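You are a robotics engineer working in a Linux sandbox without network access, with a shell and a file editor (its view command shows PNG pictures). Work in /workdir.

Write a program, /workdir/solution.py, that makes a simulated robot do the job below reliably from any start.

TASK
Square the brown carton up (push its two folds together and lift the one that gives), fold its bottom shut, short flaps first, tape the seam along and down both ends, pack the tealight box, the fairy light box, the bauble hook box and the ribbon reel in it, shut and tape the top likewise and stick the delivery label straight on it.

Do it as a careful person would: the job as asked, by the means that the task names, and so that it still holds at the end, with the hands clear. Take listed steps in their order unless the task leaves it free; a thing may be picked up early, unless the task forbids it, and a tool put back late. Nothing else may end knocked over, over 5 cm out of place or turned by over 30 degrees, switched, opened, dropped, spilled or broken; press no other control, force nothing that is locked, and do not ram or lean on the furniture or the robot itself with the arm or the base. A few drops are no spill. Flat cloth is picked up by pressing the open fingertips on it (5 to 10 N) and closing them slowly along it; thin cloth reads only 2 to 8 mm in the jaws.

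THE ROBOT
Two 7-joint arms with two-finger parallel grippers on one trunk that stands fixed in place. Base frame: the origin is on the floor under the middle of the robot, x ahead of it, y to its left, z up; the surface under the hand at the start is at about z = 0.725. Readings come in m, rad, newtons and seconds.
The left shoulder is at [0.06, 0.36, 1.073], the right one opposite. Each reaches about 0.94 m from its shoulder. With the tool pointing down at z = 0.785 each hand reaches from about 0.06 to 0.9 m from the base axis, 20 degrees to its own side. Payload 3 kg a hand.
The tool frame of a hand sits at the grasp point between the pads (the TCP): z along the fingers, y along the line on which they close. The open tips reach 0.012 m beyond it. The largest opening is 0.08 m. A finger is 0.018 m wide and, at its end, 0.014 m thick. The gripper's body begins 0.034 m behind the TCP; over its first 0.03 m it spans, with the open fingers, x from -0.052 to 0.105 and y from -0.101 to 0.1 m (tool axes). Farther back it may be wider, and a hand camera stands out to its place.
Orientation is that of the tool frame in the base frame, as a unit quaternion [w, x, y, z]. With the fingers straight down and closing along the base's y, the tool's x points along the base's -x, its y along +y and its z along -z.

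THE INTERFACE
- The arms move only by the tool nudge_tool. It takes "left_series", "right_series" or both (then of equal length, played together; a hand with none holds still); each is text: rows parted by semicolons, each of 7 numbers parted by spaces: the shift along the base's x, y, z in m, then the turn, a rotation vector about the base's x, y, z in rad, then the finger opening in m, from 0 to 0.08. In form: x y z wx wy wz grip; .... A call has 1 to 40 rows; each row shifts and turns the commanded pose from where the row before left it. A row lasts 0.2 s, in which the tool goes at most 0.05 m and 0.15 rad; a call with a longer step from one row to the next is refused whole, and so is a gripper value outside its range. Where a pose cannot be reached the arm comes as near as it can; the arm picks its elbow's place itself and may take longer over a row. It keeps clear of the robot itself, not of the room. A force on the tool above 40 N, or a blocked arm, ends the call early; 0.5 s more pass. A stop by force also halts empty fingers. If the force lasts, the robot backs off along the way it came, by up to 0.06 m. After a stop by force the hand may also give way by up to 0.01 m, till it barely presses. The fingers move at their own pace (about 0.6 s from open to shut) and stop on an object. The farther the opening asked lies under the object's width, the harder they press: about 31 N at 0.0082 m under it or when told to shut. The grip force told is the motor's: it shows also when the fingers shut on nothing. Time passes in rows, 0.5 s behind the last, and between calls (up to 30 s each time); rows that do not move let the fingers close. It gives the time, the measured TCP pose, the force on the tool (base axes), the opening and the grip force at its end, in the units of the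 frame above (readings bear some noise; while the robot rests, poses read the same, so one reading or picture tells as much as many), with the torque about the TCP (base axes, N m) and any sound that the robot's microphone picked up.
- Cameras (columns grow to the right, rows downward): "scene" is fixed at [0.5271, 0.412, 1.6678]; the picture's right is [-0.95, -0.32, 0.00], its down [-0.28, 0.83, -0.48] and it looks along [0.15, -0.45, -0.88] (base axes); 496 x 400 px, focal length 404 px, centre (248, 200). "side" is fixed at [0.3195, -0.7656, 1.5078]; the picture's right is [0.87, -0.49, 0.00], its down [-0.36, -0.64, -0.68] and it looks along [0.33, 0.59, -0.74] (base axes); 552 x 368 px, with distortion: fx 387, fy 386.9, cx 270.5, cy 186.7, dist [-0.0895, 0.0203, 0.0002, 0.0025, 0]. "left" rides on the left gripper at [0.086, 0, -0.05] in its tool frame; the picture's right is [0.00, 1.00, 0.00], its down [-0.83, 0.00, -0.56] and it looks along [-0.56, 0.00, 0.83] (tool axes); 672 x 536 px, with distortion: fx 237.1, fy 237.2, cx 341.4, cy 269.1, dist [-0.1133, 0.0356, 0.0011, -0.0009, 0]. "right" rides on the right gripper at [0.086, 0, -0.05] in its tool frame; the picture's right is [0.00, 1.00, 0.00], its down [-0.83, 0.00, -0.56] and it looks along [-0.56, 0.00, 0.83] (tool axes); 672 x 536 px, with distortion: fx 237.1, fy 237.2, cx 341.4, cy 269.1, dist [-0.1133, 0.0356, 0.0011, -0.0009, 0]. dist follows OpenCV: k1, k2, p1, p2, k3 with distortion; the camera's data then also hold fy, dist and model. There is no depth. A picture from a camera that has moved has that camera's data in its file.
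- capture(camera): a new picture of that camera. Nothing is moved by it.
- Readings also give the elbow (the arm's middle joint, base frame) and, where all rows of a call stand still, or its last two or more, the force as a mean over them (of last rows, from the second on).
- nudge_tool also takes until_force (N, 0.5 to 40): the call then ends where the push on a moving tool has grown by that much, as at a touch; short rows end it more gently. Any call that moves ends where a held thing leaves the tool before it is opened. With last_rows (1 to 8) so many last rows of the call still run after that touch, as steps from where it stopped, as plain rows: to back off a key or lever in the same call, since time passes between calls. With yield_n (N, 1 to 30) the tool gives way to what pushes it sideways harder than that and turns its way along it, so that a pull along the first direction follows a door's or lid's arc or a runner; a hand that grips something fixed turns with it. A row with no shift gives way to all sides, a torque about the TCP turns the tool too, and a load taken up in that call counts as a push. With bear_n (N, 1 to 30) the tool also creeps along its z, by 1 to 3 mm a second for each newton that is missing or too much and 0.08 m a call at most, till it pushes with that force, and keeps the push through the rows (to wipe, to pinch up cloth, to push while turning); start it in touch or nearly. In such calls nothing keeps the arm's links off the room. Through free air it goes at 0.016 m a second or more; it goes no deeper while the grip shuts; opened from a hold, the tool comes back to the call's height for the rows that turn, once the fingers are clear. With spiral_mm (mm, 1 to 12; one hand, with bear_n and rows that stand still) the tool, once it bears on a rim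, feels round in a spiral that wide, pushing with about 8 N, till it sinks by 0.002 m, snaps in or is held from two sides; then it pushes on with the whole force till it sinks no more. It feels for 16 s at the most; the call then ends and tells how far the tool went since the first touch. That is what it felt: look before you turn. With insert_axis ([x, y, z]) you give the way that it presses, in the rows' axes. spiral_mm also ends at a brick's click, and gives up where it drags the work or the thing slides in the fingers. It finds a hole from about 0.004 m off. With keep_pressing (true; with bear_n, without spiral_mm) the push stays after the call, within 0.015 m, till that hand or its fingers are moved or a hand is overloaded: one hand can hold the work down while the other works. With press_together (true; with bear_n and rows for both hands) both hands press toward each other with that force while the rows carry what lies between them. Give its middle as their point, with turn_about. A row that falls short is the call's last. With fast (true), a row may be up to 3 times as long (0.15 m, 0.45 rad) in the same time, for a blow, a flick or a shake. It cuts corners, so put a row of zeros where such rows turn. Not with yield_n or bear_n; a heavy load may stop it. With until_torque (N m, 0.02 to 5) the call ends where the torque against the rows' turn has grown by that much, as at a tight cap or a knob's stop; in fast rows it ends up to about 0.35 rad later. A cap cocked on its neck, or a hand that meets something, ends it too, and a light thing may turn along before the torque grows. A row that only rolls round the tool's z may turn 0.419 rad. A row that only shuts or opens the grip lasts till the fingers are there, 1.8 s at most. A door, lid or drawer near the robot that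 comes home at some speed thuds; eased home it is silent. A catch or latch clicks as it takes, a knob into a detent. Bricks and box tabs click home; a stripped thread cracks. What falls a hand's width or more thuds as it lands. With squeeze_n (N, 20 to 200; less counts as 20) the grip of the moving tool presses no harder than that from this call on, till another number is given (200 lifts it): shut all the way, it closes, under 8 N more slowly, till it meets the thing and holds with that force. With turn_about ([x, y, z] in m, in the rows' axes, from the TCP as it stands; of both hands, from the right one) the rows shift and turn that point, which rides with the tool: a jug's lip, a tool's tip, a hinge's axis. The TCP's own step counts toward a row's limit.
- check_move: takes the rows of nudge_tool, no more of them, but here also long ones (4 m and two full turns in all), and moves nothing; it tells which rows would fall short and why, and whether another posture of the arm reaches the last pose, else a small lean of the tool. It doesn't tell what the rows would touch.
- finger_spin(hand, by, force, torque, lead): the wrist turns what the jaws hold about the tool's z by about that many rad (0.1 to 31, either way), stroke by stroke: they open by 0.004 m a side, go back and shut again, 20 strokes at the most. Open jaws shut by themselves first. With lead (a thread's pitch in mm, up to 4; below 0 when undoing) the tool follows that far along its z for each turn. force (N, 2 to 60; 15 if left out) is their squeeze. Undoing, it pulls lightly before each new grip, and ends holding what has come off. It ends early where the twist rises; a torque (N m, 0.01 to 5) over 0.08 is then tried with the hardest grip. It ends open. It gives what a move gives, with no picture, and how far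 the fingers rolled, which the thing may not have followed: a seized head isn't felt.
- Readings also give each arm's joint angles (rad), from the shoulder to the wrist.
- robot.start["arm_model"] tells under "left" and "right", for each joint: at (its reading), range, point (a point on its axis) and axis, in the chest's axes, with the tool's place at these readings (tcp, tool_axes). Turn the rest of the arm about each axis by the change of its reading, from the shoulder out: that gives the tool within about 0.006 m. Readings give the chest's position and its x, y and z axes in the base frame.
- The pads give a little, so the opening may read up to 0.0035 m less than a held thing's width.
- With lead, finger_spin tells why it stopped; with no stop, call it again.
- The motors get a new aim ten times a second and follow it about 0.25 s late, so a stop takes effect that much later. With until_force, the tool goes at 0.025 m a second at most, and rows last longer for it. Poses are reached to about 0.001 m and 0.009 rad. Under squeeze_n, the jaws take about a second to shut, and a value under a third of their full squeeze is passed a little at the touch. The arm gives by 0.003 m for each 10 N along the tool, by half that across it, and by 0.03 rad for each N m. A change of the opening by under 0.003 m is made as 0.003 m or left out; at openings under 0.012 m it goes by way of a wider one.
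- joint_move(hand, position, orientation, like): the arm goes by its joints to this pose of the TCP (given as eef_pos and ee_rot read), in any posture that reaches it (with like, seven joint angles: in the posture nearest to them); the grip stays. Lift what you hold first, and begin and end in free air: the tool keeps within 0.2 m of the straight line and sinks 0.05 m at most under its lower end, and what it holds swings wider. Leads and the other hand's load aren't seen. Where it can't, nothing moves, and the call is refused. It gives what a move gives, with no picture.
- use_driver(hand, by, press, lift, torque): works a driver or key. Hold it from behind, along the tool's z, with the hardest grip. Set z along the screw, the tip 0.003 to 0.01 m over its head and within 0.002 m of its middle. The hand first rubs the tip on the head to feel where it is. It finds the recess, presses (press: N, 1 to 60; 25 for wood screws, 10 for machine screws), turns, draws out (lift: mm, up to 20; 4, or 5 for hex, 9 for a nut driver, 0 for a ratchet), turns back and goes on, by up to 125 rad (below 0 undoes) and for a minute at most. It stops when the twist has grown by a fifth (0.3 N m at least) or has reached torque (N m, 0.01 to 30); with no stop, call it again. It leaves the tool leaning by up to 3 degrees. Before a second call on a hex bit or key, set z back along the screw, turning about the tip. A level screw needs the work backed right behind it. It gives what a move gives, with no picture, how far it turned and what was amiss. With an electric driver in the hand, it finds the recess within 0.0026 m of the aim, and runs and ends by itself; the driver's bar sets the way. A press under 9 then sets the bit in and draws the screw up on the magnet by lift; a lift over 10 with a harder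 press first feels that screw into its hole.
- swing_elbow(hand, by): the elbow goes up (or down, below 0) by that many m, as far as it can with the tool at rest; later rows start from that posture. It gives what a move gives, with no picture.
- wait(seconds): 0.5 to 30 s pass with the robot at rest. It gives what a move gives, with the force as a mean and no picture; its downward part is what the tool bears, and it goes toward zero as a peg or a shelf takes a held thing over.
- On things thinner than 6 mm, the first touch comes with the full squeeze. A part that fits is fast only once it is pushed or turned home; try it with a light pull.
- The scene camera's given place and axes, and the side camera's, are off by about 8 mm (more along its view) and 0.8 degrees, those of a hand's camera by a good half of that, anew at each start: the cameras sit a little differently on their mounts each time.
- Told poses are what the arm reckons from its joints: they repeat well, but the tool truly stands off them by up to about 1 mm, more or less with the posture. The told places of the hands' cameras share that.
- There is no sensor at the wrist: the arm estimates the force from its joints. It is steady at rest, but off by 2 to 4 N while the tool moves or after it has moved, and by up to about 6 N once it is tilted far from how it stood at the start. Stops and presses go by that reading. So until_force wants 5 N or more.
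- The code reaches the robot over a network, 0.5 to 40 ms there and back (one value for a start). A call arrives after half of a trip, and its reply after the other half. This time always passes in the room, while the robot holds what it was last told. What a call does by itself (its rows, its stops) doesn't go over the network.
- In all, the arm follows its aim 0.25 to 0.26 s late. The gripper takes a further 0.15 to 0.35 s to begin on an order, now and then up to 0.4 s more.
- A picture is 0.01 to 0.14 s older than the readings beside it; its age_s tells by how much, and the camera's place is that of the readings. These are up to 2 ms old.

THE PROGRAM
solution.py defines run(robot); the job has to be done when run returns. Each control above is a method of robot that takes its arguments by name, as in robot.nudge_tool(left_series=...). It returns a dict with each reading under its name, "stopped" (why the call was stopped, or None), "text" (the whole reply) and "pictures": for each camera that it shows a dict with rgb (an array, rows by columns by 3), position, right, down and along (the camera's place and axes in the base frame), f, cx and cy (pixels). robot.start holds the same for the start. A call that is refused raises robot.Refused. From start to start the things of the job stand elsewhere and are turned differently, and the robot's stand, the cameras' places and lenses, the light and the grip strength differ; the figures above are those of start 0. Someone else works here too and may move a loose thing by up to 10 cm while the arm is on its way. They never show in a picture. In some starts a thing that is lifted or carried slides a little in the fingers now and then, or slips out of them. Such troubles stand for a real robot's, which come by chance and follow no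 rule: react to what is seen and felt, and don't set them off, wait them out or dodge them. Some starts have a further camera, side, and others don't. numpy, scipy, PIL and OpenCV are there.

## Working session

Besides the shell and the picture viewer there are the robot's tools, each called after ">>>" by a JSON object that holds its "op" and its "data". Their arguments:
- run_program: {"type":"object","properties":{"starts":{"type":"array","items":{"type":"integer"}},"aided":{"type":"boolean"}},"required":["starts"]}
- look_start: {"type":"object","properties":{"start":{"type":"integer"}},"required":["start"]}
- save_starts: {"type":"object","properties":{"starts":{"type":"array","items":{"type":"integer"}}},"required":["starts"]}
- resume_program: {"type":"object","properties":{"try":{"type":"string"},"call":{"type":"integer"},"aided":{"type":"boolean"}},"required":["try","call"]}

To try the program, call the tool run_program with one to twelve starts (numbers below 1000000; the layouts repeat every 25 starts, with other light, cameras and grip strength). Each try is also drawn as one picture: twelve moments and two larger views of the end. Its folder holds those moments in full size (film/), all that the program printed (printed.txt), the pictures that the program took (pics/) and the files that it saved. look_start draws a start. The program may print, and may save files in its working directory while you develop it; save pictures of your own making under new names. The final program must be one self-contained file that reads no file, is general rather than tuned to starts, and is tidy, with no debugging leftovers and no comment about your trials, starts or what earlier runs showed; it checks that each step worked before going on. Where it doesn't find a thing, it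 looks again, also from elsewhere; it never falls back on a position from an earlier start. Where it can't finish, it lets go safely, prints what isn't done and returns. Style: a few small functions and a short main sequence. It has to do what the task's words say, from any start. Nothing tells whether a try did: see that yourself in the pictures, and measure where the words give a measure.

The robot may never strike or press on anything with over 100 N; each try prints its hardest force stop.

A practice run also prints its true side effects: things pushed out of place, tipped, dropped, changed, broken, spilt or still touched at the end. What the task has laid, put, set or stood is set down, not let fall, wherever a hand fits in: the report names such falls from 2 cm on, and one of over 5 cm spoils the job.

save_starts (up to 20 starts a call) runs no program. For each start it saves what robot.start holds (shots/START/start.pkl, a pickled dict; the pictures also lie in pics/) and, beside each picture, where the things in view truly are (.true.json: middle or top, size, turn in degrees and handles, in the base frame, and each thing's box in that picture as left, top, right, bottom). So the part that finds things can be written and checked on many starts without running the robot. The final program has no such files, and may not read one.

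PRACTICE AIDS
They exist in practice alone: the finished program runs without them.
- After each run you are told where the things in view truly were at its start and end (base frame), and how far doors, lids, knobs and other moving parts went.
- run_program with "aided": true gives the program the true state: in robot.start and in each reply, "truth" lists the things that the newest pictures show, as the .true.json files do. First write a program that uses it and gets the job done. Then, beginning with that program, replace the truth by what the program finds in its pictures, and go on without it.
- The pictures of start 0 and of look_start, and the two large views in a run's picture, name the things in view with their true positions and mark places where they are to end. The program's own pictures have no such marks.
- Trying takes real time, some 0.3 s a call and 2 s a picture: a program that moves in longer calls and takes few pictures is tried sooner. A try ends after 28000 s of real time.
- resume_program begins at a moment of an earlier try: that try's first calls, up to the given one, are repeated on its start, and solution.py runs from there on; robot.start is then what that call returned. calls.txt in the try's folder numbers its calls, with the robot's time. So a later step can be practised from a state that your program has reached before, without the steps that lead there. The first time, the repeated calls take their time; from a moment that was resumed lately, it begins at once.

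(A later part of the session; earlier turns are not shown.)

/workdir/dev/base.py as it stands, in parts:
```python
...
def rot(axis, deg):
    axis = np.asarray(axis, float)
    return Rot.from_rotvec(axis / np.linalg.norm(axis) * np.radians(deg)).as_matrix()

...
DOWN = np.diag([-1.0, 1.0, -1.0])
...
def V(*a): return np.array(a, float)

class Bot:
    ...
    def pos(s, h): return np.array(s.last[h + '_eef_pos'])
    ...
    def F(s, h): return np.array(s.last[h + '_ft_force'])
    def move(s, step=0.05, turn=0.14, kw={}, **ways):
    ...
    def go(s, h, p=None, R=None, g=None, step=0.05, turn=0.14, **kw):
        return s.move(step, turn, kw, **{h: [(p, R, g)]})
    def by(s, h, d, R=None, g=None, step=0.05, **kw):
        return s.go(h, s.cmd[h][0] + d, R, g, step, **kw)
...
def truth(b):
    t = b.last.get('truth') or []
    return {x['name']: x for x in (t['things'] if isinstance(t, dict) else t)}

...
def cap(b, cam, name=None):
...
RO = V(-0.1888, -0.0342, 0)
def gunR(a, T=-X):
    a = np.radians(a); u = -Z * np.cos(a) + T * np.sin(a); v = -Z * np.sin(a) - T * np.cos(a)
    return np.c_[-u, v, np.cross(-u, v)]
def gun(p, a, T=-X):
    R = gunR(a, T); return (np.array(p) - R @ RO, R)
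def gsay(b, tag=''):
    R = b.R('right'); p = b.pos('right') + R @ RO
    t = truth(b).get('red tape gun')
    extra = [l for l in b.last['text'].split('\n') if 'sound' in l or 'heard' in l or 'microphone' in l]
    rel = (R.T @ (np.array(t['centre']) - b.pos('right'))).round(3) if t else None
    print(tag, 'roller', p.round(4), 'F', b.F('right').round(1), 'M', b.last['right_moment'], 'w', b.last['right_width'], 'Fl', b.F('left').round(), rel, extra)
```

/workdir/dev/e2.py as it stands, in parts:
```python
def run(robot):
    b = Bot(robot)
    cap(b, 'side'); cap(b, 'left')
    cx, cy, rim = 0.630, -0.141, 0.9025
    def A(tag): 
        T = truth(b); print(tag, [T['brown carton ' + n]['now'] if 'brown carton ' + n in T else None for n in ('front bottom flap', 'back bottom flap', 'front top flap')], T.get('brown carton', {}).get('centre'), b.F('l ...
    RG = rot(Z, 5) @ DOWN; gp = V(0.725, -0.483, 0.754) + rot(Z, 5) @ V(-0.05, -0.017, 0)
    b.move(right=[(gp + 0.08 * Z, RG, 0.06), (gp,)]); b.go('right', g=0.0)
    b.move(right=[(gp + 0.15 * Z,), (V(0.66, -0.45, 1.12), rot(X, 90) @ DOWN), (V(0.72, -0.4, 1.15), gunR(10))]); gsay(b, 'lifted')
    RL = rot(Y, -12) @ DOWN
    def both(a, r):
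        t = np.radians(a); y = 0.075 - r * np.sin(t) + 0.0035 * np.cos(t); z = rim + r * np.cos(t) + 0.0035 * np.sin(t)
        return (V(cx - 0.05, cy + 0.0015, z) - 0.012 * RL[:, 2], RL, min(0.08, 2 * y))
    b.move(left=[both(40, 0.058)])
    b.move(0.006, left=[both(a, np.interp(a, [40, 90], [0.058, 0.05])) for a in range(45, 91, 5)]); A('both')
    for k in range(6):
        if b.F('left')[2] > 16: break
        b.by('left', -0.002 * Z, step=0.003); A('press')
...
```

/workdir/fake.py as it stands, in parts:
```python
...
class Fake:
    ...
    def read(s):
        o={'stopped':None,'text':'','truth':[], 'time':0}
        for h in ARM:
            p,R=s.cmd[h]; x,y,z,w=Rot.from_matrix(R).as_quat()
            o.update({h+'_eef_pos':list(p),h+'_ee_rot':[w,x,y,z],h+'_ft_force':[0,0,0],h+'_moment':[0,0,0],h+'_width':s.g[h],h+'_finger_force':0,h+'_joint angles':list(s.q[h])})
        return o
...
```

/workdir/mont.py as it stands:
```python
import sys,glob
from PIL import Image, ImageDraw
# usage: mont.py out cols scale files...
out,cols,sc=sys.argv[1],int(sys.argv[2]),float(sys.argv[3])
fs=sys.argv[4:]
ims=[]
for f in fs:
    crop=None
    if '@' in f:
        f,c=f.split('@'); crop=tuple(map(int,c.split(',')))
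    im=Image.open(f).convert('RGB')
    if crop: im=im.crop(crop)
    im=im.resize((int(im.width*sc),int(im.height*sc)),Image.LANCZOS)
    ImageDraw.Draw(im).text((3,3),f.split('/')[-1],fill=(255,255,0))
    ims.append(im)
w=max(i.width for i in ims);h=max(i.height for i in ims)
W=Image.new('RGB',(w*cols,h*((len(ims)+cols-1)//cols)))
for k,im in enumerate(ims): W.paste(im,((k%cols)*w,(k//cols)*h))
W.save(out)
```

View /workdir/runs/032_start18/film.png

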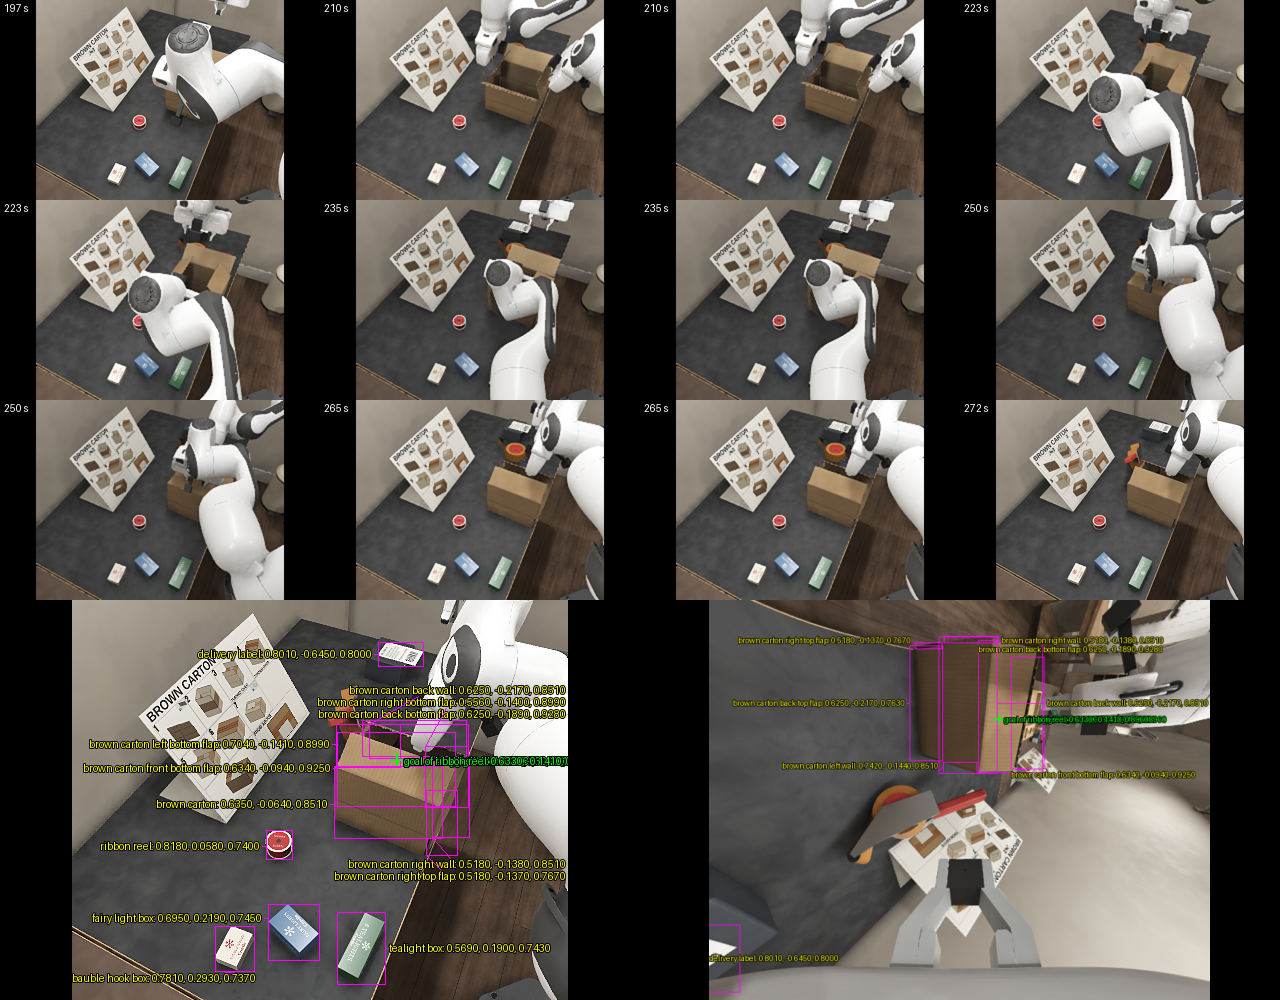

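```bash
cd /workdir; for r in 015 016 017 018 019; do echo == $r; sed -n '/^def run/,$p' runs/${r}_start3/solution.py | head -16 | cut -c1-260; head -8 runs/${r}_start3/printed.txt | cut -c1-200; done
```

```text
== 015
def run(robot):
    b = Bot(robot)
    zt = 0.725
    a = np.radians(5); U = V(np.cos(a), np.sin(a), 0); Vv = V(-np.sin(a), np.cos(a), 0); c = V(0.725, -0.383, 0.754)
    G = np.c_[U, Vv, Z]
    grasp = c - 0.075 * U - 0.017 * Vv
    Rg = rot(Z, 5) @ DOWN
    b.move(right=[(grasp + 0.1 * Z, Rg, 0.06), (grasp + 0.003 * Z,)])
    cap(b, 'right', 'g0')
    b.go('right', g=0.0); b.say('grip'); print(b.last['right_finger_force'])
    b.by('right', 0.1 * Z); b.wait(1); b.say('lift'); print(b.last['right_moment']); cap(b, 'right', 'g1'); show(b, '', ['red tape gun'])
    print(truth(b).get('red tape gun'))
grip |l [0.4781 0.2225 1.0533] F[0 0 0] w80.0 |r [ 0.6513 -0.407   0.7566] F[ 0 -2 -2] w21.8
35.4
lift |l [0.4782 0.2225 1.0533] F[ 1  0 -1] w80.0 |r [ 0.6513 -0.4072  0.8561] F[ 1 -3 -4] w21.8
[0.07, 0.35, 0.11]
 [brown ca [0.701, -0.02, 0.727] y-90 t0] [red tape [0.724, -0.383, 0.853] y5 t0] Bbo=0 Bto=0 bW=178.0 Lbo=0 Rbo=-0 Rto=-0 rW=2.0
{'name': 'red tape gun', 'centre': [0.724, -0.383, 0.853], 'size': [0.307, 0.125, 0.058], 'yaw': 5.0, 'tilt': 0, 'foot_top_z': [0.823, 0.883], 'handles': [[0.633, -0.409, 0.854]]}
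== 016
def run(robot):
    b = Bot(robot)
    zt = 0.725
    a = np.radians(5); U = V(np.cos(a), np.sin(a), 0); Vv = V(-np.sin(a), np.cos(a), 0); c = V(0.725, -0.383, 0.754)
    grasp = c - 0.05 * U - 0.017 * Vv
    Rg = rot(Z, 5) @ DOWN
    b.move(right=[(grasp + 0.1 * Z, Rg, 0.05), (grasp,)], left=[((0.70, 0.0, 0.85), rot(Z, -90) @ DOWN, 0.08), ((0.70, 0.0, 0.755),)])
    b.go('right', g=0.0)
    b.by('left', -0.02 * Z, until_force=12)
    b.move(right=[(grasp + 0.2 * Z,), gun((0.74, -0.15, 0.85), -20), gun((0.74, -0.15, 0.765), -20)])
    b.wait(1); cap(b, 'left', 'l0'); cap(b, 'right', 'r0'); gsay(b, 'above')
    b.by('right', -0.03 * Z, until_force=8); b.wait(1); gsay(b, 'touch')
    for i in range(5):
        b.by('right', -0.02 * X, step=0.005); gsay(b, 'pull')
    cap(b, 'left', 'l1'); cap(b, 'right', 'r1'); cap(b, 'scene', 'c1'); cap(b, 'side', 's1')
    print([k for k in truth(b)])
   stopped: stopped in row 1 (left hand): the force on the tool changed by as much as was asked; the commanded pose now li
above roller [ 0.7385 -0.1477  0.7646] F [ 2.6 -2.4 -3.5] M [-0.06, 0.29, -0.11] w 0.0218 Fl [-1. -0.  2.] [-0.05   0.017  0.   ] []
   stopped: stopped in row 1 (right hand): the force on the tool changed by as much as was asked; the commanded pose now l
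touch roller [ 0.7397 -0.1478  0.7514] F [ 4.2 -1.9 -1.8] M [-0.02, 0.15, 0.13] w 0.0218 Fl [0. 1. 1.] [-0.05   0.018  0.   ] []
pull roller [ 0.7192 -0.1474  0.7515] F [ 3.5 -4.  -3. ] M [-0.07, 0.25, -0.05] w 0.0218 Fl [1. 1. 1.] [-0.049  0.017  0.   ] []
pull roller [ 0.7005 -0.1476  0.7516] F [ 4.1 -2.1 -2.2] M [0.21, 0.17, 0.09] w 0.0218 Fl [1. 1. 1.] [-0.05   0.017  0.   ] []
pull roller [ 0.6804 -0.1478  0.7516] F [ 6.  -3.5 -2. ] M [0.06, 0.16, 0.22] w 0.0218 Fl [1. 1. 1.] [-0.05   0.017 -0.   ] []
pull roller [ 0.6599 -0.1479  0.7516] F [ 5.5 -2.8 -1.7] M [0.04, 0.19, 0.14] w 0.0218 Fl [0. 1. 1.] [-0.05   0.018  0.001] []
== 017
def run(robot):
    b = Bot(robot)
    zt = 0.725
    a = np.radians(5); U = V(np.cos(a), np.sin(a), 0); Vv = V(-np.sin(a), np.cos(a), 0); c = V(0.725, -0.383, 0.754)
    grasp = c - 0.05 * U - 0.017 * Vv
    Rg = rot(Z, 5) @ DOWN
    RL = rot(X, -45) @ rot(Z, 90) @ DOWN
    b.move(right=[(grasp + 0.1 * Z, Rg, 0.05), (grasp,)], left=[((0.70, -0.01, 0.85), RL, 0.08), ((0.70, -0.01, 0.76),)])
    b.go('right', g=0.0)
    b.by('left', -0.02 * Z, until_force=8)
    b.by('left', -0.007 * Z)
    b.move(right=[(grasp + 0.2 * Z,), gun((0.75, -0.15, 0.85), -20), gun((0.75, -0.15, 0.76), -20)])
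    b.wait(1); gsay(b, 'above')
    for z in (0.752, 0.749, 0.747, 0.745):
        b.go('right', *gun((0.75, -0.15, z), -20), step=0.004); b.wait(0.5); gsay(b, f'z {z}')
    cap(b, 'left', 'l0')
   stopped: stopped in row 1 (left hand): the force on the tool changed by as much as was asked; the commanded pose now li
above roller [ 0.7479 -0.1478  0.7598] F [ 4.6 -2.8 -3.5] M [-0.09, 0.23, 0.09] w 0.0218 Fl [-1.  0. 14.] [-0.05   0.018 -0.001] []
z 0.752 roller [ 0.7485 -0.1478  0.752 ] F [ 3.6 -2.3 -2.4] M [-0.09, 0.17, 0.12] w 0.0218 Fl [-1.  1. 13.] [-0.05   0.018 -0.   ] []
z 0.749 roller [ 0.7494 -0.148   0.7519] F [ 2.  -2.4  4.6] M [-0.28, 0.14, -0.07] w 0.0218 Fl [-0.  0. 13.] [-0.05   0.017 -0.001] []
z 0.747 roller [ 0.7504 -0.1478  0.7517] F [ 2.1 -3.   8.7] M [-0.26, 0.06, -0.08] w 0.0218 Fl [ 0. -0. 13.] [-0.05   0.017 -0.001] []
z 0.745 roller [ 0.7516 -0.1476  0.7515] F [ 1.9 -2.3 11.4] M [-0.13, -0.08, -0.03] w 0.0218 Fl [ 1. -0. 12.] [-0.049  0.017 -0.001] []
pull roller [ 0.7349 -0.1482  0.7514] F [ 5.6 -2.7  7. ] M [0.13, -0.41, 0.22] w 0.0218 Fl [ 0.  0. 13.] [-0.05   0.017 -0.001] []
pull roller [ 0.7159 -0.1478  0.7515] F [ 5.7 -2.3  8.6] M [0.08, -0.43, 0.11] w 0.0218 Fl [ 0.  0. 13.] [-0.05   0.017 -0.   ] []
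== 018
def run(robot):
    b = Bot(robot)
    b.cmd['right'] = gun((0.65, -0.15, 0.745), -20)
    b.grip['left'] = 0.08
    cap(b, 'left')
    for z in (0.753, 0.76, 0.78, 0.80):
        b.go('right', *gun((0.65 - (z - 0.75), -0.15, z), -20), step=0.004); b.wait(0.5); gsay(b, f'z {z}')
        if z in (0.76, 0.80): cap(b, 'left', f'l{int(z*100)}')
    b.go('right', *gun((0.62, -0.15, 0.86), -20), step=0.01); gsay(b); cap(b, 'left', 'l86')
    cap(b, 'side', 's1')
    print([k for k in truth(b) if 'brown' not in k])
z 0.753 roller [ 0.6452 -0.1482  0.7525] F [ 4.3 -2.4 -5.2] M [0.17, 0.22, 0.06] w 0.0218 Fl [-1.  0. 13.] [-0.05   0.018 -0.001] []
z 0.76 roller [ 0.6385 -0.1485  0.7595] F [ 3.8 -2.9 -4.2] M [0.1, 0.14, -0.08] w 0.0218 Fl [-1.  0. 13.] [-0.051  0.017 -0.001] []
z 0.78 roller [ 0.6181 -0.1478  0.7796] F [ 3.3 -1.5 -4.2] M [0.09, 0.3, -0.03] w 0.0218 Fl [-1.  0. 14.] [-0.05   0.018 -0.002] []
z 0.8 roller [ 0.5985 -0.1482  0.7996] F [ 3.5 -4.1 -3.8] M [0.06, 0.27, -0.03] w 0.0218 Fl [-1.  0. 13.] [-0.05   0.018 -0.001] []
 roller [ 0.6196 -0.1485  0.8598] F [ 5.3 -1.6 -4.3] M [-0.01, 0.4, 0.06] w 0.0218 Fl [-1.  0. 13.] [-0.05   0.018 -0.001] []
['tealight box', 'fairy light box', 'bauble hook box', 'ribbon reel', 'delivery label', 'red tape gun']
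== 019
def run(robot):
    b = Bot(robot)
    zt = 0.725
    a = np.radians(5); U = V(np.cos(a), np.sin(a), 0); Vv = V(-np.sin(a), np.cos(a), 0); c = V(0.725, -0.383, 0.754)
    grasp = c - 0.05 * U - 0.017 * Vv
    Rg = rot(Z, 5) @ DOWN
    pl, RL = look_pose((0.69, 0.015, 0.75), (0, -1, -0.9), 0.22, -X)
    b.move(right=[(grasp + 0.1 * Z, Rg, 0.05), (grasp,)], left=[(pl + 0.05 * Z, RL, 0.08), (pl,)])
    b.go('right', g=0.0)
    b.move(right=[(grasp + 0.2 * Z,)])
    for k, a in enumerate((-20, -60, 30)):
        x = 0.74 if a < 0 else 0.68
        b.move(right=[gun((x, 0.012, 0.79), a), gun((x, 0.012, 0.755), a)])
        b.wait(1); gsay(b, f'above {a}')
        b.go('right', *gun((x, 0.012, 0.741 if a > -50 else 0.735), a), step=0.004); b.wait(1.5); gsay(b, 'press')
        b.by('right', -0.06 * X, step=0.005); gsay(b, 'pull')
above -20 roller [0.7413 0.0112 0.7539] F [ 3.5 -3.2 -4. ] M [-0.03, 0.24, 0.02] w 0.0218 Fl [-0. -2.  1.] [-0.049  0.017 -0.001] []
press roller [0.7432 0.012  0.7479] F [ 2.4 -3.4 10.4] M [-0.13, -0.18, -0.01] w 0.0218 Fl [-0. -2.  1.] [-0.049  0.018 -0.001] []
pull roller [0.6881 0.0121 0.7481] F [ 5.3 -2.9 11.7] M [-0.19, -0.63, 0.05] w 0.0218 Fl [-0. -2.  1.] [-0.049  0.017 -0.   ] []
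up roller [0.6796 0.011  0.7705] F [ 5.  -2.7 -3.3] M [-0.11, 0.37, 0.1] w 0.0218 Fl [-0. -2.  1.] [-0.05   0.018 -0.001] []
 [brown ca [0.701, -0.02, 0.727] y-90 t0] Bbo=0 Bto=0 bW=178.0 Fbo=0 Fto=0 Lbo=0 Lto=0 lW=2.0
above -60 roller [0.7403 0.0118 0.7546] F [ 3.6 -3.  -4.2] M [-0.06, 0.45, 0.12] w 0.0218 Fl [-1. -1.  0.] [-0.049  0.017 -0.   ] []
press roller [0.7464 0.0134 0.7448] F [ 3.  -2.1  5.5] M [-0.11, -0.95, 0.05] w 0.0221 Fl [-1. -1.  0.] [-0.049  0.018 -0.001] []
pull roller [0.6863 0.0122 0.7433] F [ 4.8 -1.9  3.7] M [0.11, -1.0, 0.14] w 0.0223 Fl [-1. -1.  0.] [-0.049  0.019 -0.001] []
```

```bash
cd /workdir; python3 - <<'E'
s=open('dev/e2.py').read()
s=s.replace("""    b.move(right=[(gp + 0.15 * Z,), (V(0.66, -0.45, 1.12), rot(X, 90) @ DOWN), (V(0.72, -0.4, 1.15), gunR(10))]); gsay(b, 'lifted')
""","""    print(b.last['right_finger_force'], b.last['right_width']); cap(b, 'side')
    b.by('right', 0.02 * Z); gsay(b, 'lift')
    b.by('right', 0.18 * Z); gsay(b, 'lift')
    p0, R0 = b.cmd['right']; rv = Rot.from_matrix(gunR(10) @ R0.T).as_rotvec()
    for s in (0.25, 0.5, 0.75, 1):
        b.go('right', p0 + s * (V(0.72, -0.4, 1.15) - p0), Rot.from_rotvec(rv * s).as_matrix() @ R0, turn=0.1); gsay(b, s)
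""")
open('dev/e2.py','w').write(s)
E
cat dev/base.py dev/e2.py > solution.py; python3 fake.py
```

```text
dry run done 28 calls
```

>>> {"op": "resume_program", "data": {"try": "031_start18", "call": 98, "aided": true}}

```text
start 18: the program ran to its end; ended at 302 s after 37 calls; force stops 0; side effects: order carton back bottom is still touched; order carton front bottom is still touched; order gun is still touched; picture: runs/033_start18/film.png
truly, at the start (base frame, m): brown carton middle [0.701, -0.12, 0.727], turned -90.0 degrees; tealight box middle [0.569, 0.19, 0.743], turned 88.0 degrees; brown carton inside top [0.656, -0.12, 0.803], turned -90.0 degrees; fairy light box middle [0.695, 0.219, 0.745], turned -19.0 degrees; bauble hook box middle [0.781, 0.293, 0.737], turned -85.0 degrees; ribbon reel middle [0.818, 0.058, 0.74], turned 21.0 degrees; delivery label middle [0.801, -0.645, 0.8], turned -90.0 degrees; brown carton back bottom flap middle [0.612, -0.27, 0.736], turned to 0.0 degrees (shut 90.0, open 0.0); brown carton front bottom flap middle [0.612, -0.12, 0.727], turned to 0.0 degrees (shut 90.0, open 0.0); brown carton left bottom flap middle [0.616, -0.085, 0.733], turned to 0.0 degrees (shut 90.0, open 0.0); brown carton back wall middle [0.701, -0.27, 0.736], turned to 178.0 degrees (shut 90.0, open 0.0); brown carton left wall middle [0.701, -0.085, 0.733], turned to 2.0 degrees (shut 90.0, open 0.0); brown carton back top flap middle [0.79, -0.27, 0.736], turned to 0.0 degrees (shut 90.0, open 0.0); brown carton front top flap middle [0.79, -0.12, 0.727], turned to 0.0 degrees (shut 90.0, open 0.0); brown carton left top flap middle [0.786, -0.085, 0.733], turned to 0.0 degrees (shut 90.0, open 0.0)
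truly, at the end (base frame, m): brown carton middle [0.635, -0.064, 0.851], turned 178.0 degrees; tealight box middle [0.569, 0.19, 0.743], turned 88.0 degrees; brown carton inside top [0.633, -0.141, 0.896], turned 178.0 degrees; fairy light box middle [0.695, 0.219, 0.745], turned -19.0 degrees; bauble hook box middle [0.781, 0.293, 0.737], turned -85.0 degrees; ribbon reel middle [0.818, 0.058, 0.74], turned 21.0 degrees; delivery label middle [0.801, -0.645, 0.8], turned -90.0 degrees; brown carton right bottom flap middle [0.556, -0.14, 0.898], turned to 90.0 degrees (shut 90.0, open 0.0); brown carton back bottom flap middle [0.625, -0.179, 0.902], turned to 90.3 degrees (shut 90.0, open 0.0); brown carton front bottom flap middle [0.634, -0.102, 0.902], turned to 90.3 degrees (shut 90.0, open 0.0); red tape gun middle [0.769, -0.147, 1.057], turned 0.0 degrees; brown carton right wall middle [0.518, -0.137, 0.851], turned to 87.5 degrees (shut 90.0, open 0.0); brown carton back wall middle [0.624, -0.217, 0.851], turned to 92.5 degrees (shut 90.0, open 0.0); brown carton left bottom flap middle [0.703, -0.142, 0.898], turned to 90.0 degrees (shut 90.0, open 0.0); brown carton right top flap middle [0.518, -0.137, 0.766], turned to 0.1 degrees (shut 90.0, open 0.0); brown carton left wall middle [0.741, -0.145, 0.851], turned to 87.5 degrees (shut 90.0, open 0.0)
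truly, parts that move: brown carton back bottom flap turns from 90 (shut) to 0 (open) degrees: 0 at the start, 0 to 90.3 on the way, 90.3 at the end; brown carton front bottom flap turns from 90 (shut) to 0 (open) degrees: 0 at the start, 0 to 90.3 on the way, 90.3 at the end; brown carton left bottom flap turns from 90 (shut) to 0 (open) degrees: 0 at the start, 0 to 90 on the way, 90 at the end; brown carton back wall turns from 90 (shut) to 0 (open) degrees: 178 at the start, 92.5 to 178 on the way, 92.5 at the end; brown carton left wall turns from 90 (shut) to 0 (open) degrees: 2 at the start, 2 to 87.5 on the way, 87.5 at the end; brown carton back top flap turns from 90 (shut) to 0 (open) degrees: 0 at the start, 0 to 0 on the way, 0 at the end; brown carton front top flap turns from 90 (shut) to 0 (open) degrees: 0 at the start, 0 to 0 on the way, 0 at the end; brown carton left top flap turns from 90 (shut) to 0 (open) degrees: 0 at the start, 0 to 0 on the way, 0 at the end
1.8 -0.1 -5. ] M [-0.3, 0.11, -0.13] w 0.0218 Fl [ 0.  3. -1.] [-0.05   0.017  0.   ] []
1 roller [ 0.6546 -0.4028  0.9695] F [-1.3  0.  -4.9] M [-0.32, 0.15, -0.11] w 0.0218 Fl [-0.  2. -1.] [-0.05   0.017 -0.   ] []
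both [85.3, 84.8, None] [0.635, -0.063, 0.851] [ 0. -0.  8.]
press [86.6, 86.2, None] [0.635, -0.063, 0.851] [ 2. -0.  9.]
press [89.2, 88.9, None] [0.635, -0.063, 0.851] [2. 1. 9.]
press [90.0, 90.0, None] [0.635, -0.064, 0.851] [ 0.  4. 12.]
press [90.0, 90.0, None] [0.635, -0.064, 0.851] [-1.  4. 15.]
press [90.2, 90.2, None] [0.635, -0.064, 0.851] [-1.  4. 18.]
near roller [ 0.7758 -0.1462  0.8586] F [-1.1 -0.2 -5.1] M [-0.23, 0.02, 0.09] w 0.0218 Fl [-1.  3. 16.] [-0.05   0.017 -0.001] []
0.005 roller [ 0.7609 -0.1455  0.8585] F [-0.8  0.3 -4.2] M [-0.3, 0.38, -0.02] w 0.0218 Fl [-0.  2. 15.] [-0.05   0.017 -0.001] []
 [90.3, 90.3, None] [0.635, -0.064, 0.851] [-0.  2. 15.]
0.0 roller [ 0.7559 -0.1457  0.8581] F [-0.7 -0.3 -4.1] M [-0.3, 0.24, 0.05] w 0.0218 Fl [-0.  3. 15.] [-0.05   0.017 -0.   ] []
 [90.3, 90.3, None] [0.635, -0.064, 0.851] [-0.  3. 15.]
-0.004 roller [ 0.7552 -0.1467  0.8575] F [ 1.7  0.1 -4.9] M [-0.18, -0.36, 0.09] w 0.0218 Fl [-0.  3. 15.] [-0.05   0.018 -0.   ] []
 [90.3, 90.3, None] [0.635, -0.064, 0.851] [-0.  3. 15.]
-0.008 roller [ 0.7542 -0.1464  0.8573] F [ 4.  -0.2 -4.4] M [-0.26, -0.92, -0.1] w 0.0218 Fl [-1.  3. 16.] [-0.049  0.017 -0.   ] ['heard: rip']
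 [90.3, 90.3, None] [0.635, -0.064, 0.851] [-1.  3. 16.]
0.03 roller [ 0.7541 -0.1478  0.8712] F [ 4.7  0.2 -6.1] M [-0.25, -0.9, -0.14] w 0.0218 Fl [-1.  3. 16.] [-0.049  0.018 -0.   ] ['heard: rip']
0.015 roller [ 0.754  -0.1476  0.887 ] F [ 3.6 -2.  -7. ] M [-0.21, -0.73, -0.15] w 0.0218 Fl [-1.  3. 16.] [-0.05   0.017 -0.001] ['heard: rip']
0.0 roller [ 0.7538 -0.1475  0.9025] F [ 5.4 -0.5 -4.4] M [-0.35, -0.79, -0.08] w 0.0218 Fl [-1.  3. 15.] [-0.049  0.018 -0.   ] []
30 roller [ 0.7493 -0.1463  0.9104] F [ 0.7 -0.5 -2.4] M [-0.29, -0.08, -0.14] w 0.0218 Fl [-1.  3. 16.] [-0.05   0.017 -0.   ] ['heard: rip']
60 roller [ 0.7492 -0.1461  0.9112] F [ 2.7  0.4 -3.6] M [-0.1, -0.51, -0.06] w 0.0218 Fl [-1.  3. 16.] [-0.05   0.017 -0.   ] []
90 roller [ 0.7489 -0.1462  0.9115] F [ 3.6  1.2 -2.9] M [-0.08, -0.73, -0.14] w 0.0218 Fl [-1.  3. 16.] [-0.05   0.017 -0.   ] []
top roller [ 0.7178 -0.1465  0.913 ] F [ 6.9  0.1 -0.7] M [-0.12, -1.48, -0.25] w 0.025 Fl [-1.  3. 16.] [-0.048  0.025 -0.   ] []
 [90.3, 90.3, None] [0.635, -0.064, 0.851] [-1.  3. 16.]
```

```bash
cd /workdir; r=$(ls -d runs/* | tail -1); tail -2 $r/calls.txt; head -12 $r/printed.txt; rm -f v/a.png; python3 mont.py v/a.png 3 1.0 $r/s0.png $r/s1.png $r/s2.png $r/s4.png $r/s5.png $r/s6.png
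```

```text
134 301.8 s capture
135 301.9 s capture
42.9 0.0218
lift roller [ 0.8673 -0.5223  0.7722] F [ 0.6 -0.4 -3.7] M [0.06, 0.32, -0.15] w 0.0218 Fl [ 1.  1. -1.] [-0.05   0.018 -0.   ] []
lift roller [ 0.8669 -0.5219  0.9535] F [ 0.3  0.  -3.4] M [-0.07, 0.28, 0.09] w 0.0218 Fl [ 1. -0. -0.] [-0.05   0.017 -0.   ] []
0.25 roller [ 0.8487 -0.5481  0.9268] F [ 0.9 -0.4 -4.4] M [-0.14, 0.31, -0.03] w 0.0218 Fl [-0.  2. -0.] [-0.05   0.017 -0.   ] []
0.5 roller [ 0.7925 -0.5398  0.9086] F [-0.8  0.5 -3.7] M [-0.19, 0.18, -0.03] w 0.0218 Fl [-0.  1. -2.] [-0.05   0.018 -0.   ] []
0.75 roller [ 0.7194 -0.4877  0.9192] F [-1.8 -0.1 -5. ] M [-0.3, 0.11, -0.13] w 0.0218 Fl [ 0.  3. -1.] [-0.05   0.017  0.   ] []
1 roller [ 0.6546 -0.4028  0.9695] F [-1.3  0.  -4.9] M [-0.32, 0.15, -0.11] w 0.0218 Fl [-0.  2. -1.] [-0.05   0.017 -0.   ] []
both [85.3, 84.8, None] [0.635, -0.063, 0.851] [ 0. -0.  8.]
press [86.6, 86.2, None] [0.635, -0.063, 0.851] [ 2. -0.  9.]
press [89.2, 88.9, None] [0.635, -0.063, 0.851] [2. 1. 9.]
press [90.0, 90.0, None] [0.635, -0.064, 0.851] [ 0.  4. 12.]
press [90.0, 90.0, None] [0.635, -0.064, 0.851] [-1.  4. 15.]
```

View /workdir/v/a.png

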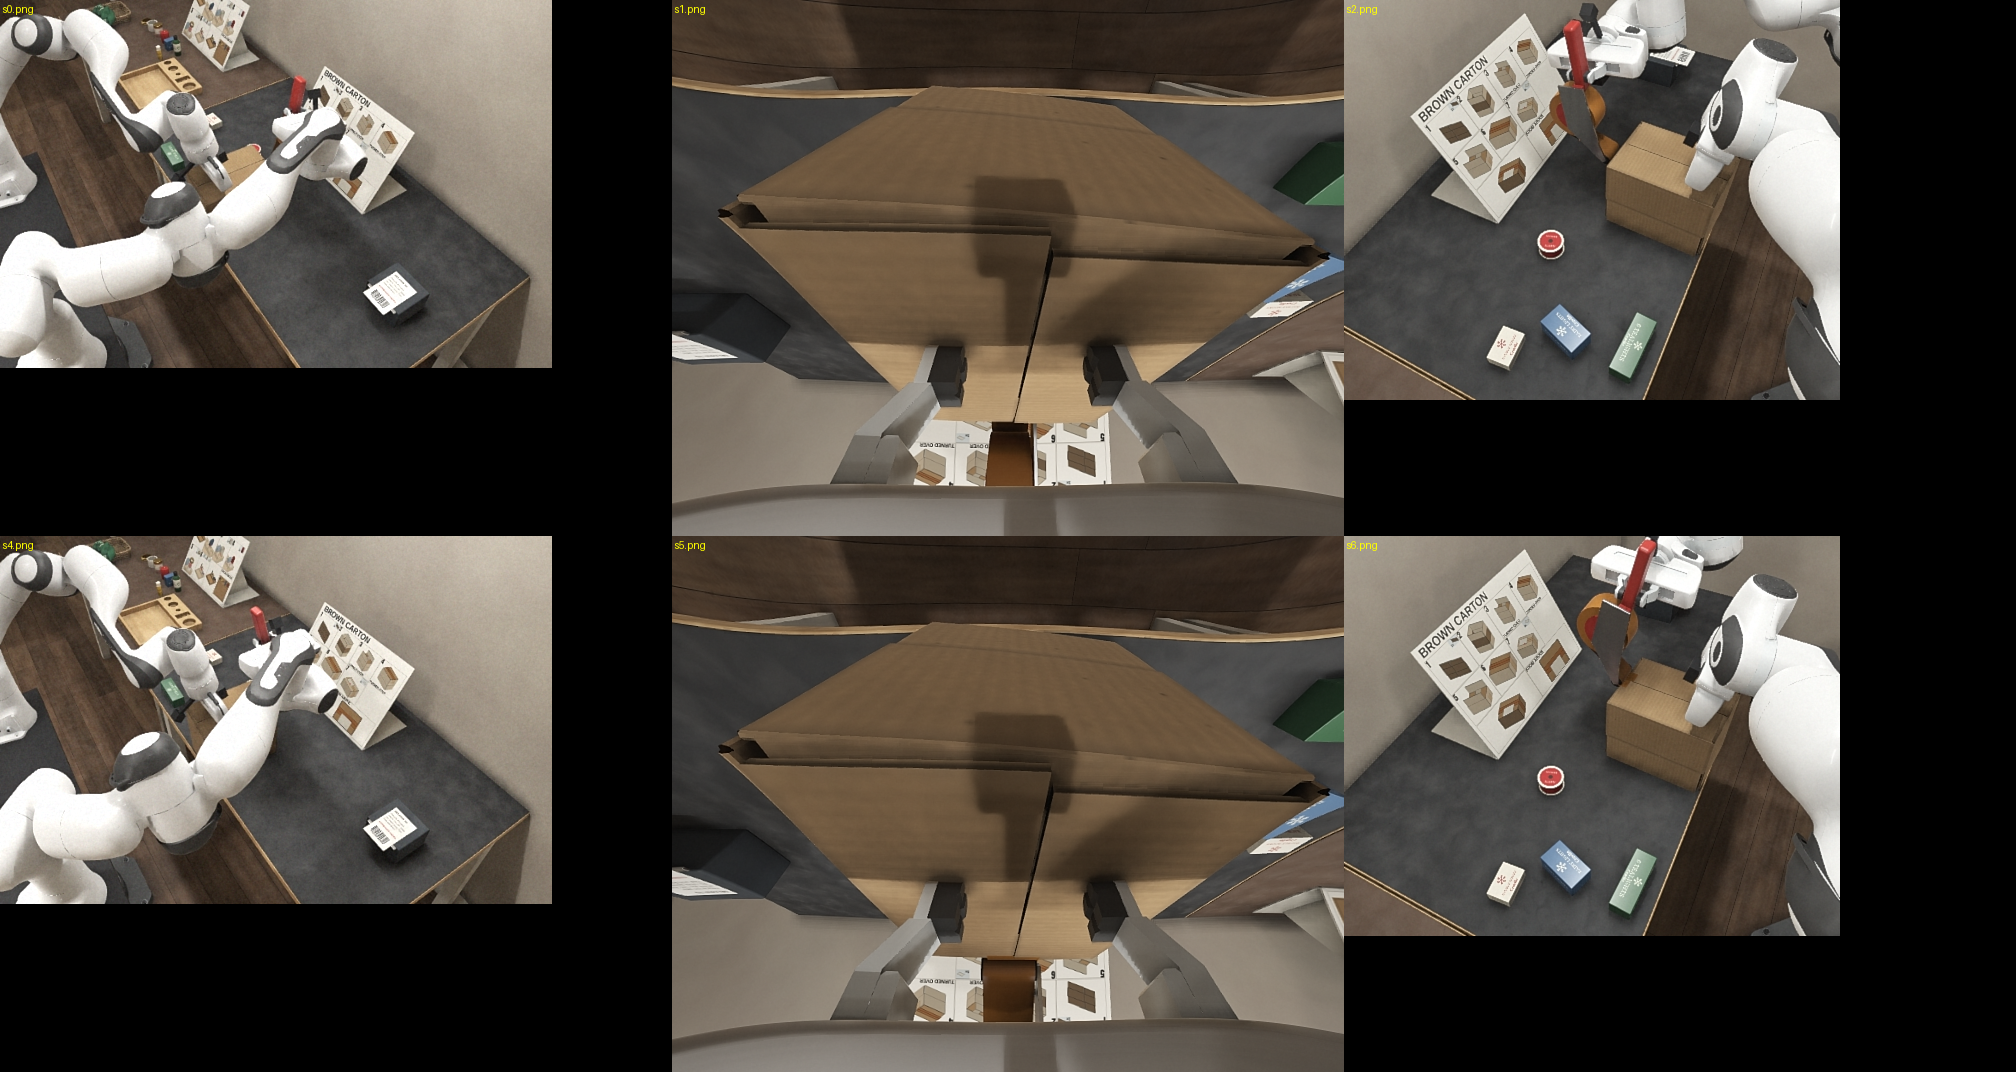

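```bash
cd /workdir; sed -n 99,116p runs/033_start18/calls.txt
cat > dev/e2.py <<'E'
def gsay(b, tag=''):
    R = b.R('right'); p = b.pos('right') + R @ RO
    T = truth(b)
    extra = [l[7:] for l in b.last['text'].split('\n') if 'heard' in l]
    print(tag, p.round(3), 'F', b.F('right').round().astype(int), 'My', b.last['right_moment'][1], 'w', b.last['right_width'], T.get('brown carton', {}).get('centre'), *extra)
def run(robot):
    b = Bot(robot)
    cap(b, 'scene')
    cx, cy, rim = 0.630, -0.141, 0.9025
    top = rim + 0.0018
    def A(tag): 
        T = truth(b); print(tag, [T['brown carton ' + n]['now'] if 'brown carton ' + n in T else None for n in ('front bottom flap', 'back bottom flap', 'front top flap')], T.get('brown carton', {}).get('centre'), b.F('left').round())
    RL = rot(Y, -12) @ DOWN
    def both(a, r):
        t = np.radians(a); y = 0.075 - r * np.sin(t) + 0.0018 * np.cos(t); z = rim + r * np.cos(t) + 0.0018 * np.sin(t)
        return (V(cx - 0.05, cy + 0.0015, z) - 0.012 * RL[:, 2], RL, min(0.08, 2 * y))
    b.move(left=[both(40, 0.058)])
    b.move(0.006, left=[both(a, np.interp(a, [40, 90], [0.058, 0.05])) for a in range(45, 91, 5)])
    b.by('left', -0.008 * Z, step=0.003); A('press')
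    xf, xn = 0.743, 0.516
    P = lambda x, z, a: gun(V(x, cy - 0.028 * (x - cx), z), a)
    b.move(right=[gun(V(xf + 0.04, cy - 0.12, 0.95), 10), P(xf + 0.04, 0.93, 10), P(xf + 0.03, top - 0.05, 10)]); gsay(b, 'near')
    b.move(0.005, right=[P(xf + 0.005, top - 0.05, 10)]); gsay(b, 'wall')
    b.move(0.005, right=[P(xf + 0.005, top, 10)]); gsay(b, 'up')
    b.move(0.004, right=[P(xf + 0.005 * np.cos(t), top + 0.011 * np.sin(t), 10) for t in np.radians([30, 60, 90])] + [P(xf - 0.005, top + 0.010, 5), P(xf - 0.015, top + 0.007, -5)]); gsay(b, 'corner')
    b.move(0.005, right=[P(xf - 0.04, top + 0.007, -15)]); gsay(b, 'top')
    b.move(left=[(b.cmd['left'][0] + 0.05 * Z,), (V(cx - 0.05, cy + 0.22, 1.0),)]); A('left off'); gsay(b)
    for x in (cx, cx - 0.05):
        b.move(0.008, right=[P(x, top + 0.007, -20)]); gsay(b, 'top')
    b.move(0.008, right=[P(xn + 0.015, top + 0.007, -40)]); gsay(b, 'end')
    R2 = rot(X, -12) @ rot(Z, -90) @ DOWN
    b.move(left=[(V(cx + 0.05, cy + 0.2, 0.98), R2, 0.04), (V(cx + 0.05, cy + 0.045, 0.98),), (V(cx + 0.05, cy + 0.045, top + 0.02),)])
    b.move(0.004, left=[(V(cx + 0.05, cy + 0.045, top + 0.012 - 0.005),)]); A('held')
    b.move(0.004, right=[P(xn - 0.005 * np.cos(t), top + 0.009 * np.sin(t), -50) for t in np.radians([90, 60, 30, 0])]); gsay(b, 'corner')
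    for dz in (0.025, 0.05):
        b.move(0.005, right=[P(xn - 0.005, top - dz, -50)]); gsay(b, 'down')
    cap(b, 'scene', 's0'); cap(b, 'side', 's1')
    for a in (-40, -30, -20):
        gap = max(0.012, 0.0288 * np.sin(np.radians(a + 90 - 25.5)))
        b.move(0.005, right=[P(xn - gap + 0.007, top - 0.05, a)]); gsay(b, a)
    b.move(0.005, right=[P(xn - 0.03, top - 0.05, -20)]); gsay(b, 'off')
    b.move(0.005, right=[P(xn - 0.06, top - 0.05, -20)]); gsay(b, 'off')
    cap(b, 'scene', 's2'); cap(b, 'side', 's3'); print([k for k in truth(b) if 'brown' not in k])
E
cat dev/base.py dev/e2.py > solution.py; python3 fake.py
```

```text
99 265.1 s capture
100 265.1 s capture
101 267.4 s nudge_tool
102 269.0 s nudge_tool
103 269.0 s capture
104 269.9 s nudge_tool
105 271.4 s nudge_tool
106 273.1 s nudge_tool
107 274.8 s nudge_tool
108 276.6 s nudge_tool
109 278.3 s nudge_tool
110 279.2 s nudge_tool
111 281.7 s nudge_tool
112 282.5 s nudge_tool
113 283.2 s nudge_tool
114 283.9 s nudge_tool
115 284.7 s nudge_tool
116 285.4 s nudge_tool
dry run done 22 calls
```

>>> {"op": "resume_program", "data": {"try": "033_start18", "call": 109, "aided": true}}

```text
start 18: the program ran to its end; ended at 330 s after 27 calls; force stops 0; side effects: order carton front bottom is still touched; order gun is still touched; picture: runs/034_start18/film.png
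truly, at the start (base frame, m): brown carton middle [0.701, -0.12, 0.727], turned -90.0 degrees; tealight box middle [0.569, 0.19, 0.743], turned 88.0 degrees; brown carton inside top [0.656, -0.12, 0.803], turned -90.0 degrees; fairy light box middle [0.695, 0.219, 0.745], turned -19.0 degrees; bauble hook box middle [0.781, 0.293, 0.737], turned -85.0 degrees; ribbon reel middle [0.818, 0.058, 0.74], turned 21.0 degrees; delivery label middle [0.801, -0.645, 0.8], turned -90.0 degrees; brown carton back bottom flap middle [0.612, -0.27, 0.736], turned to 0.0 degrees (shut 90.0, open 0.0); brown carton front bottom flap middle [0.612, -0.12, 0.727], turned to 0.0 degrees (shut 90.0, open 0.0); brown carton left bottom flap middle [0.616, -0.085, 0.733], turned to 0.0 degrees (shut 90.0, open 0.0); brown carton back wall middle [0.701, -0.27, 0.736], turned to 178.0 degrees (shut 90.0, open 0.0); brown carton left wall middle [0.701, -0.085, 0.733], turned to 2.0 degrees (shut 90.0, open 0.0); brown carton back top flap middle [0.79, -0.27, 0.736], turned to 0.0 degrees (shut 90.0, open 0.0); brown carton front top flap middle [0.79, -0.12, 0.727], turned to 0.0 degrees (shut 90.0, open 0.0); brown carton left top flap middle [0.786, -0.085, 0.733], turned to 0.0 degrees (shut 90.0, open 0.0)
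truly, at the end (base frame, m): brown carton middle [0.636, -0.063, 0.851], turned 178.0 degrees; tealight box middle [0.569, 0.19, 0.743], turned 88.0 degrees; brown carton inside top [0.633, -0.139, 0.896], turned 178.0 degrees; fairy light box middle [0.695, 0.219, 0.745], turned -19.0 degrees; bauble hook box middle [0.781, 0.293, 0.737], turned -85.0 degrees; ribbon reel middle [0.818, 0.058, 0.74], turned 21.0 degrees; delivery label middle [0.801, -0.645, 0.8], turned -90.0 degrees; brown carton front bottom flap middle [0.634, -0.101, 0.902], turned to 90.3 degrees (shut 90.0, open 0.0); brown carton left bottom flap middle [0.703, -0.14, 0.898], turned to 90.0 degrees (shut 90.0, open 0.0); red tape gun middle [0.473, -0.137, 1.037], turned 0.0 degrees; brown carton back bottom flap middle [0.625, -0.178, 0.902], turned to 90.3 degrees (shut 90.0, open 0.0); brown carton left wall middle [0.741, -0.143, 0.851], turned to 87.4 degrees (shut 90.0, open 0.0); brown carton right bottom flap middle [0.556, -0.138, 0.898], turned to 90.0 degrees (shut 90.0, open 0.0); brown carton back wall middle [0.624, -0.216, 0.851], turned to 92.6 degrees (shut 90.0, open 0.0); brown carton front top flap middle [0.636, -0.063, 0.763], turned to 0.7 degrees (shut 90.0, open 0.0); brown carton left top flap middle [0.741, -0.143, 0.766], turned to 0.0 degrees (shut 90.0, open 0.0)
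truly, parts that move: brown carton back bottom flap turns from 90 (shut) to 0 (open) degrees: 0 at the start, 0 to 90.3 on the way, 90.3 at the end; brown carton front bottom flap turns from 90 (shut) to 0 (open) degrees: 0 at the start, 0 to 90.3 on the way, 90.3 at the end; brown carton left bottom flap turns from 90 (shut) to 0 (open) degrees: 0 at the start, 0 to 90 on the way, 90 at the end; brown carton back wall turns from 90 (shut) to 0 (open) degrees: 178 at the start, 92.5 to 178 on the way, 92.6 at the end; brown carton left wall turns from 90 (shut) to 0 (open) degrees: 2 at the start, 2 to 87.5 on the way, 87.4 at the end; brown carton back top flap turns from 90 (shut) to 0 (open) degrees: 0 at the start, 0 to 0 on the way, 0 at the end; brown carton front top flap turns from 90 (shut) to 0 (open) degrees: 0 at the start, 0 to 1.1 on the way, 0.7 at the end; brown carton left top flap turns from 90 (shut) to 0 (open) degrees: 0 at the start, 0 to 0 on the way, 0 at the end
press [90.3, 90.3, None] [0.636, -0.063, 0.851] [ 1.  2. 17.]
near [ 0.772 -0.144  0.855] F [-1 -1 -5] My 0.21 w 0.0218 [0.636, -0.063, 0.851]
wall [ 0.755 -0.145  0.853] F [ 4  1 -5] My -0.94 w 0.0218 [0.636, -0.063, 0.851]
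up [ 0.754 -0.146  0.902] F [ 4  0 -4] My -0.76 w 0.0218 [0.636, -0.063, 0.851] rip, rip
corner [ 0.726 -0.143  0.918] F [ 1 -1  9] My 0.12 w 0.0218 [0.636, -0.063, 0.851] rip
top [ 0.705 -0.142  0.917] F [ 2  1 11] My -0.48 w 0.0218 [0.636, -0.063, 0.851] rip
left off [90.3, 90.3, 1.0] [0.636, -0.062, 0.851] [-1.  0. -0.]
 [ 0.703 -0.142  0.917] F [ 0  0 13] My -0.22 w 0.0218 [0.636, -0.062, 0.851] rip
top [ 0.632 -0.14   0.917] F [ 0  1 14] My -0.72 w 0.0218 [0.636, -0.062, 0.851] rip, rip
top [ 0.583 -0.139  0.917] F [ 1  1 12] My -0.56 w 0.0218 [0.636, -0.062, 0.851] rip, rip
end [ 0.533 -0.137  0.914] F [0 0 3] My -0.42 w 0.0222 [0.636, -0.062, 0.851] rip, rip
held [90.3, 90.3, 0.8] [0.636, -0.063, 0.851] [-2.  1. 13.]
corner [ 0.516 -0.137  0.912] F [-2  0 10] My -1.07 w 0.0224 [0.636, -0.063, 0.851]
down [ 0.518 -0.136  0.888] F [-3  0 10] My -1.51 w 0.0254 [0.636, -0.063, 0.851] rip
down [ 0.52  -0.136  0.866] F [-3  0 11] My -1.93 w 0.0287 [0.636, -0.063, 0.851]
-40 [ 0.522 -0.136  0.866] F [-3  2 13] My -2.34 w 0.0299 [0.636, -0.063, 0.851] rip
-30 [ 0.521 -0.135  0.867] F [-5  0 18] My -2.55 w 0.0316 [0.636, -0.063, 0.851] rip
-20 [ 0.521 -0.135  0.866] F [-5  0 24] My -2.97 w 0.0343 [0.636, -0.063, 0.851] rip
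off [ 0.507 -0.136  0.865] F [ 2  0 20] My -3.24 w 0.0346 [0.636, -0.063, 0.851] rip
off [ 0.477 -0.135  0.865] F [ 1  0 19] My -3.15 w 0.0346 [0.636, -0.063, 0.851] rip
['tealight box', 'fairy light box', 'bauble hook box', 'ribbon reel', 'delivery label', 'red tape gun']
```

```bash
cd /workdir; r=$(ls -d runs/* | tail -1); tail -2 $r/calls.txt; rm -f v/a.png; python3 mont.py v/a.png 2 1.4 $r/s0.png $r/s1.png $r/s2.png $r/s3.png
```

```text
135 329.6 s capture
136 329.6 s capture
```

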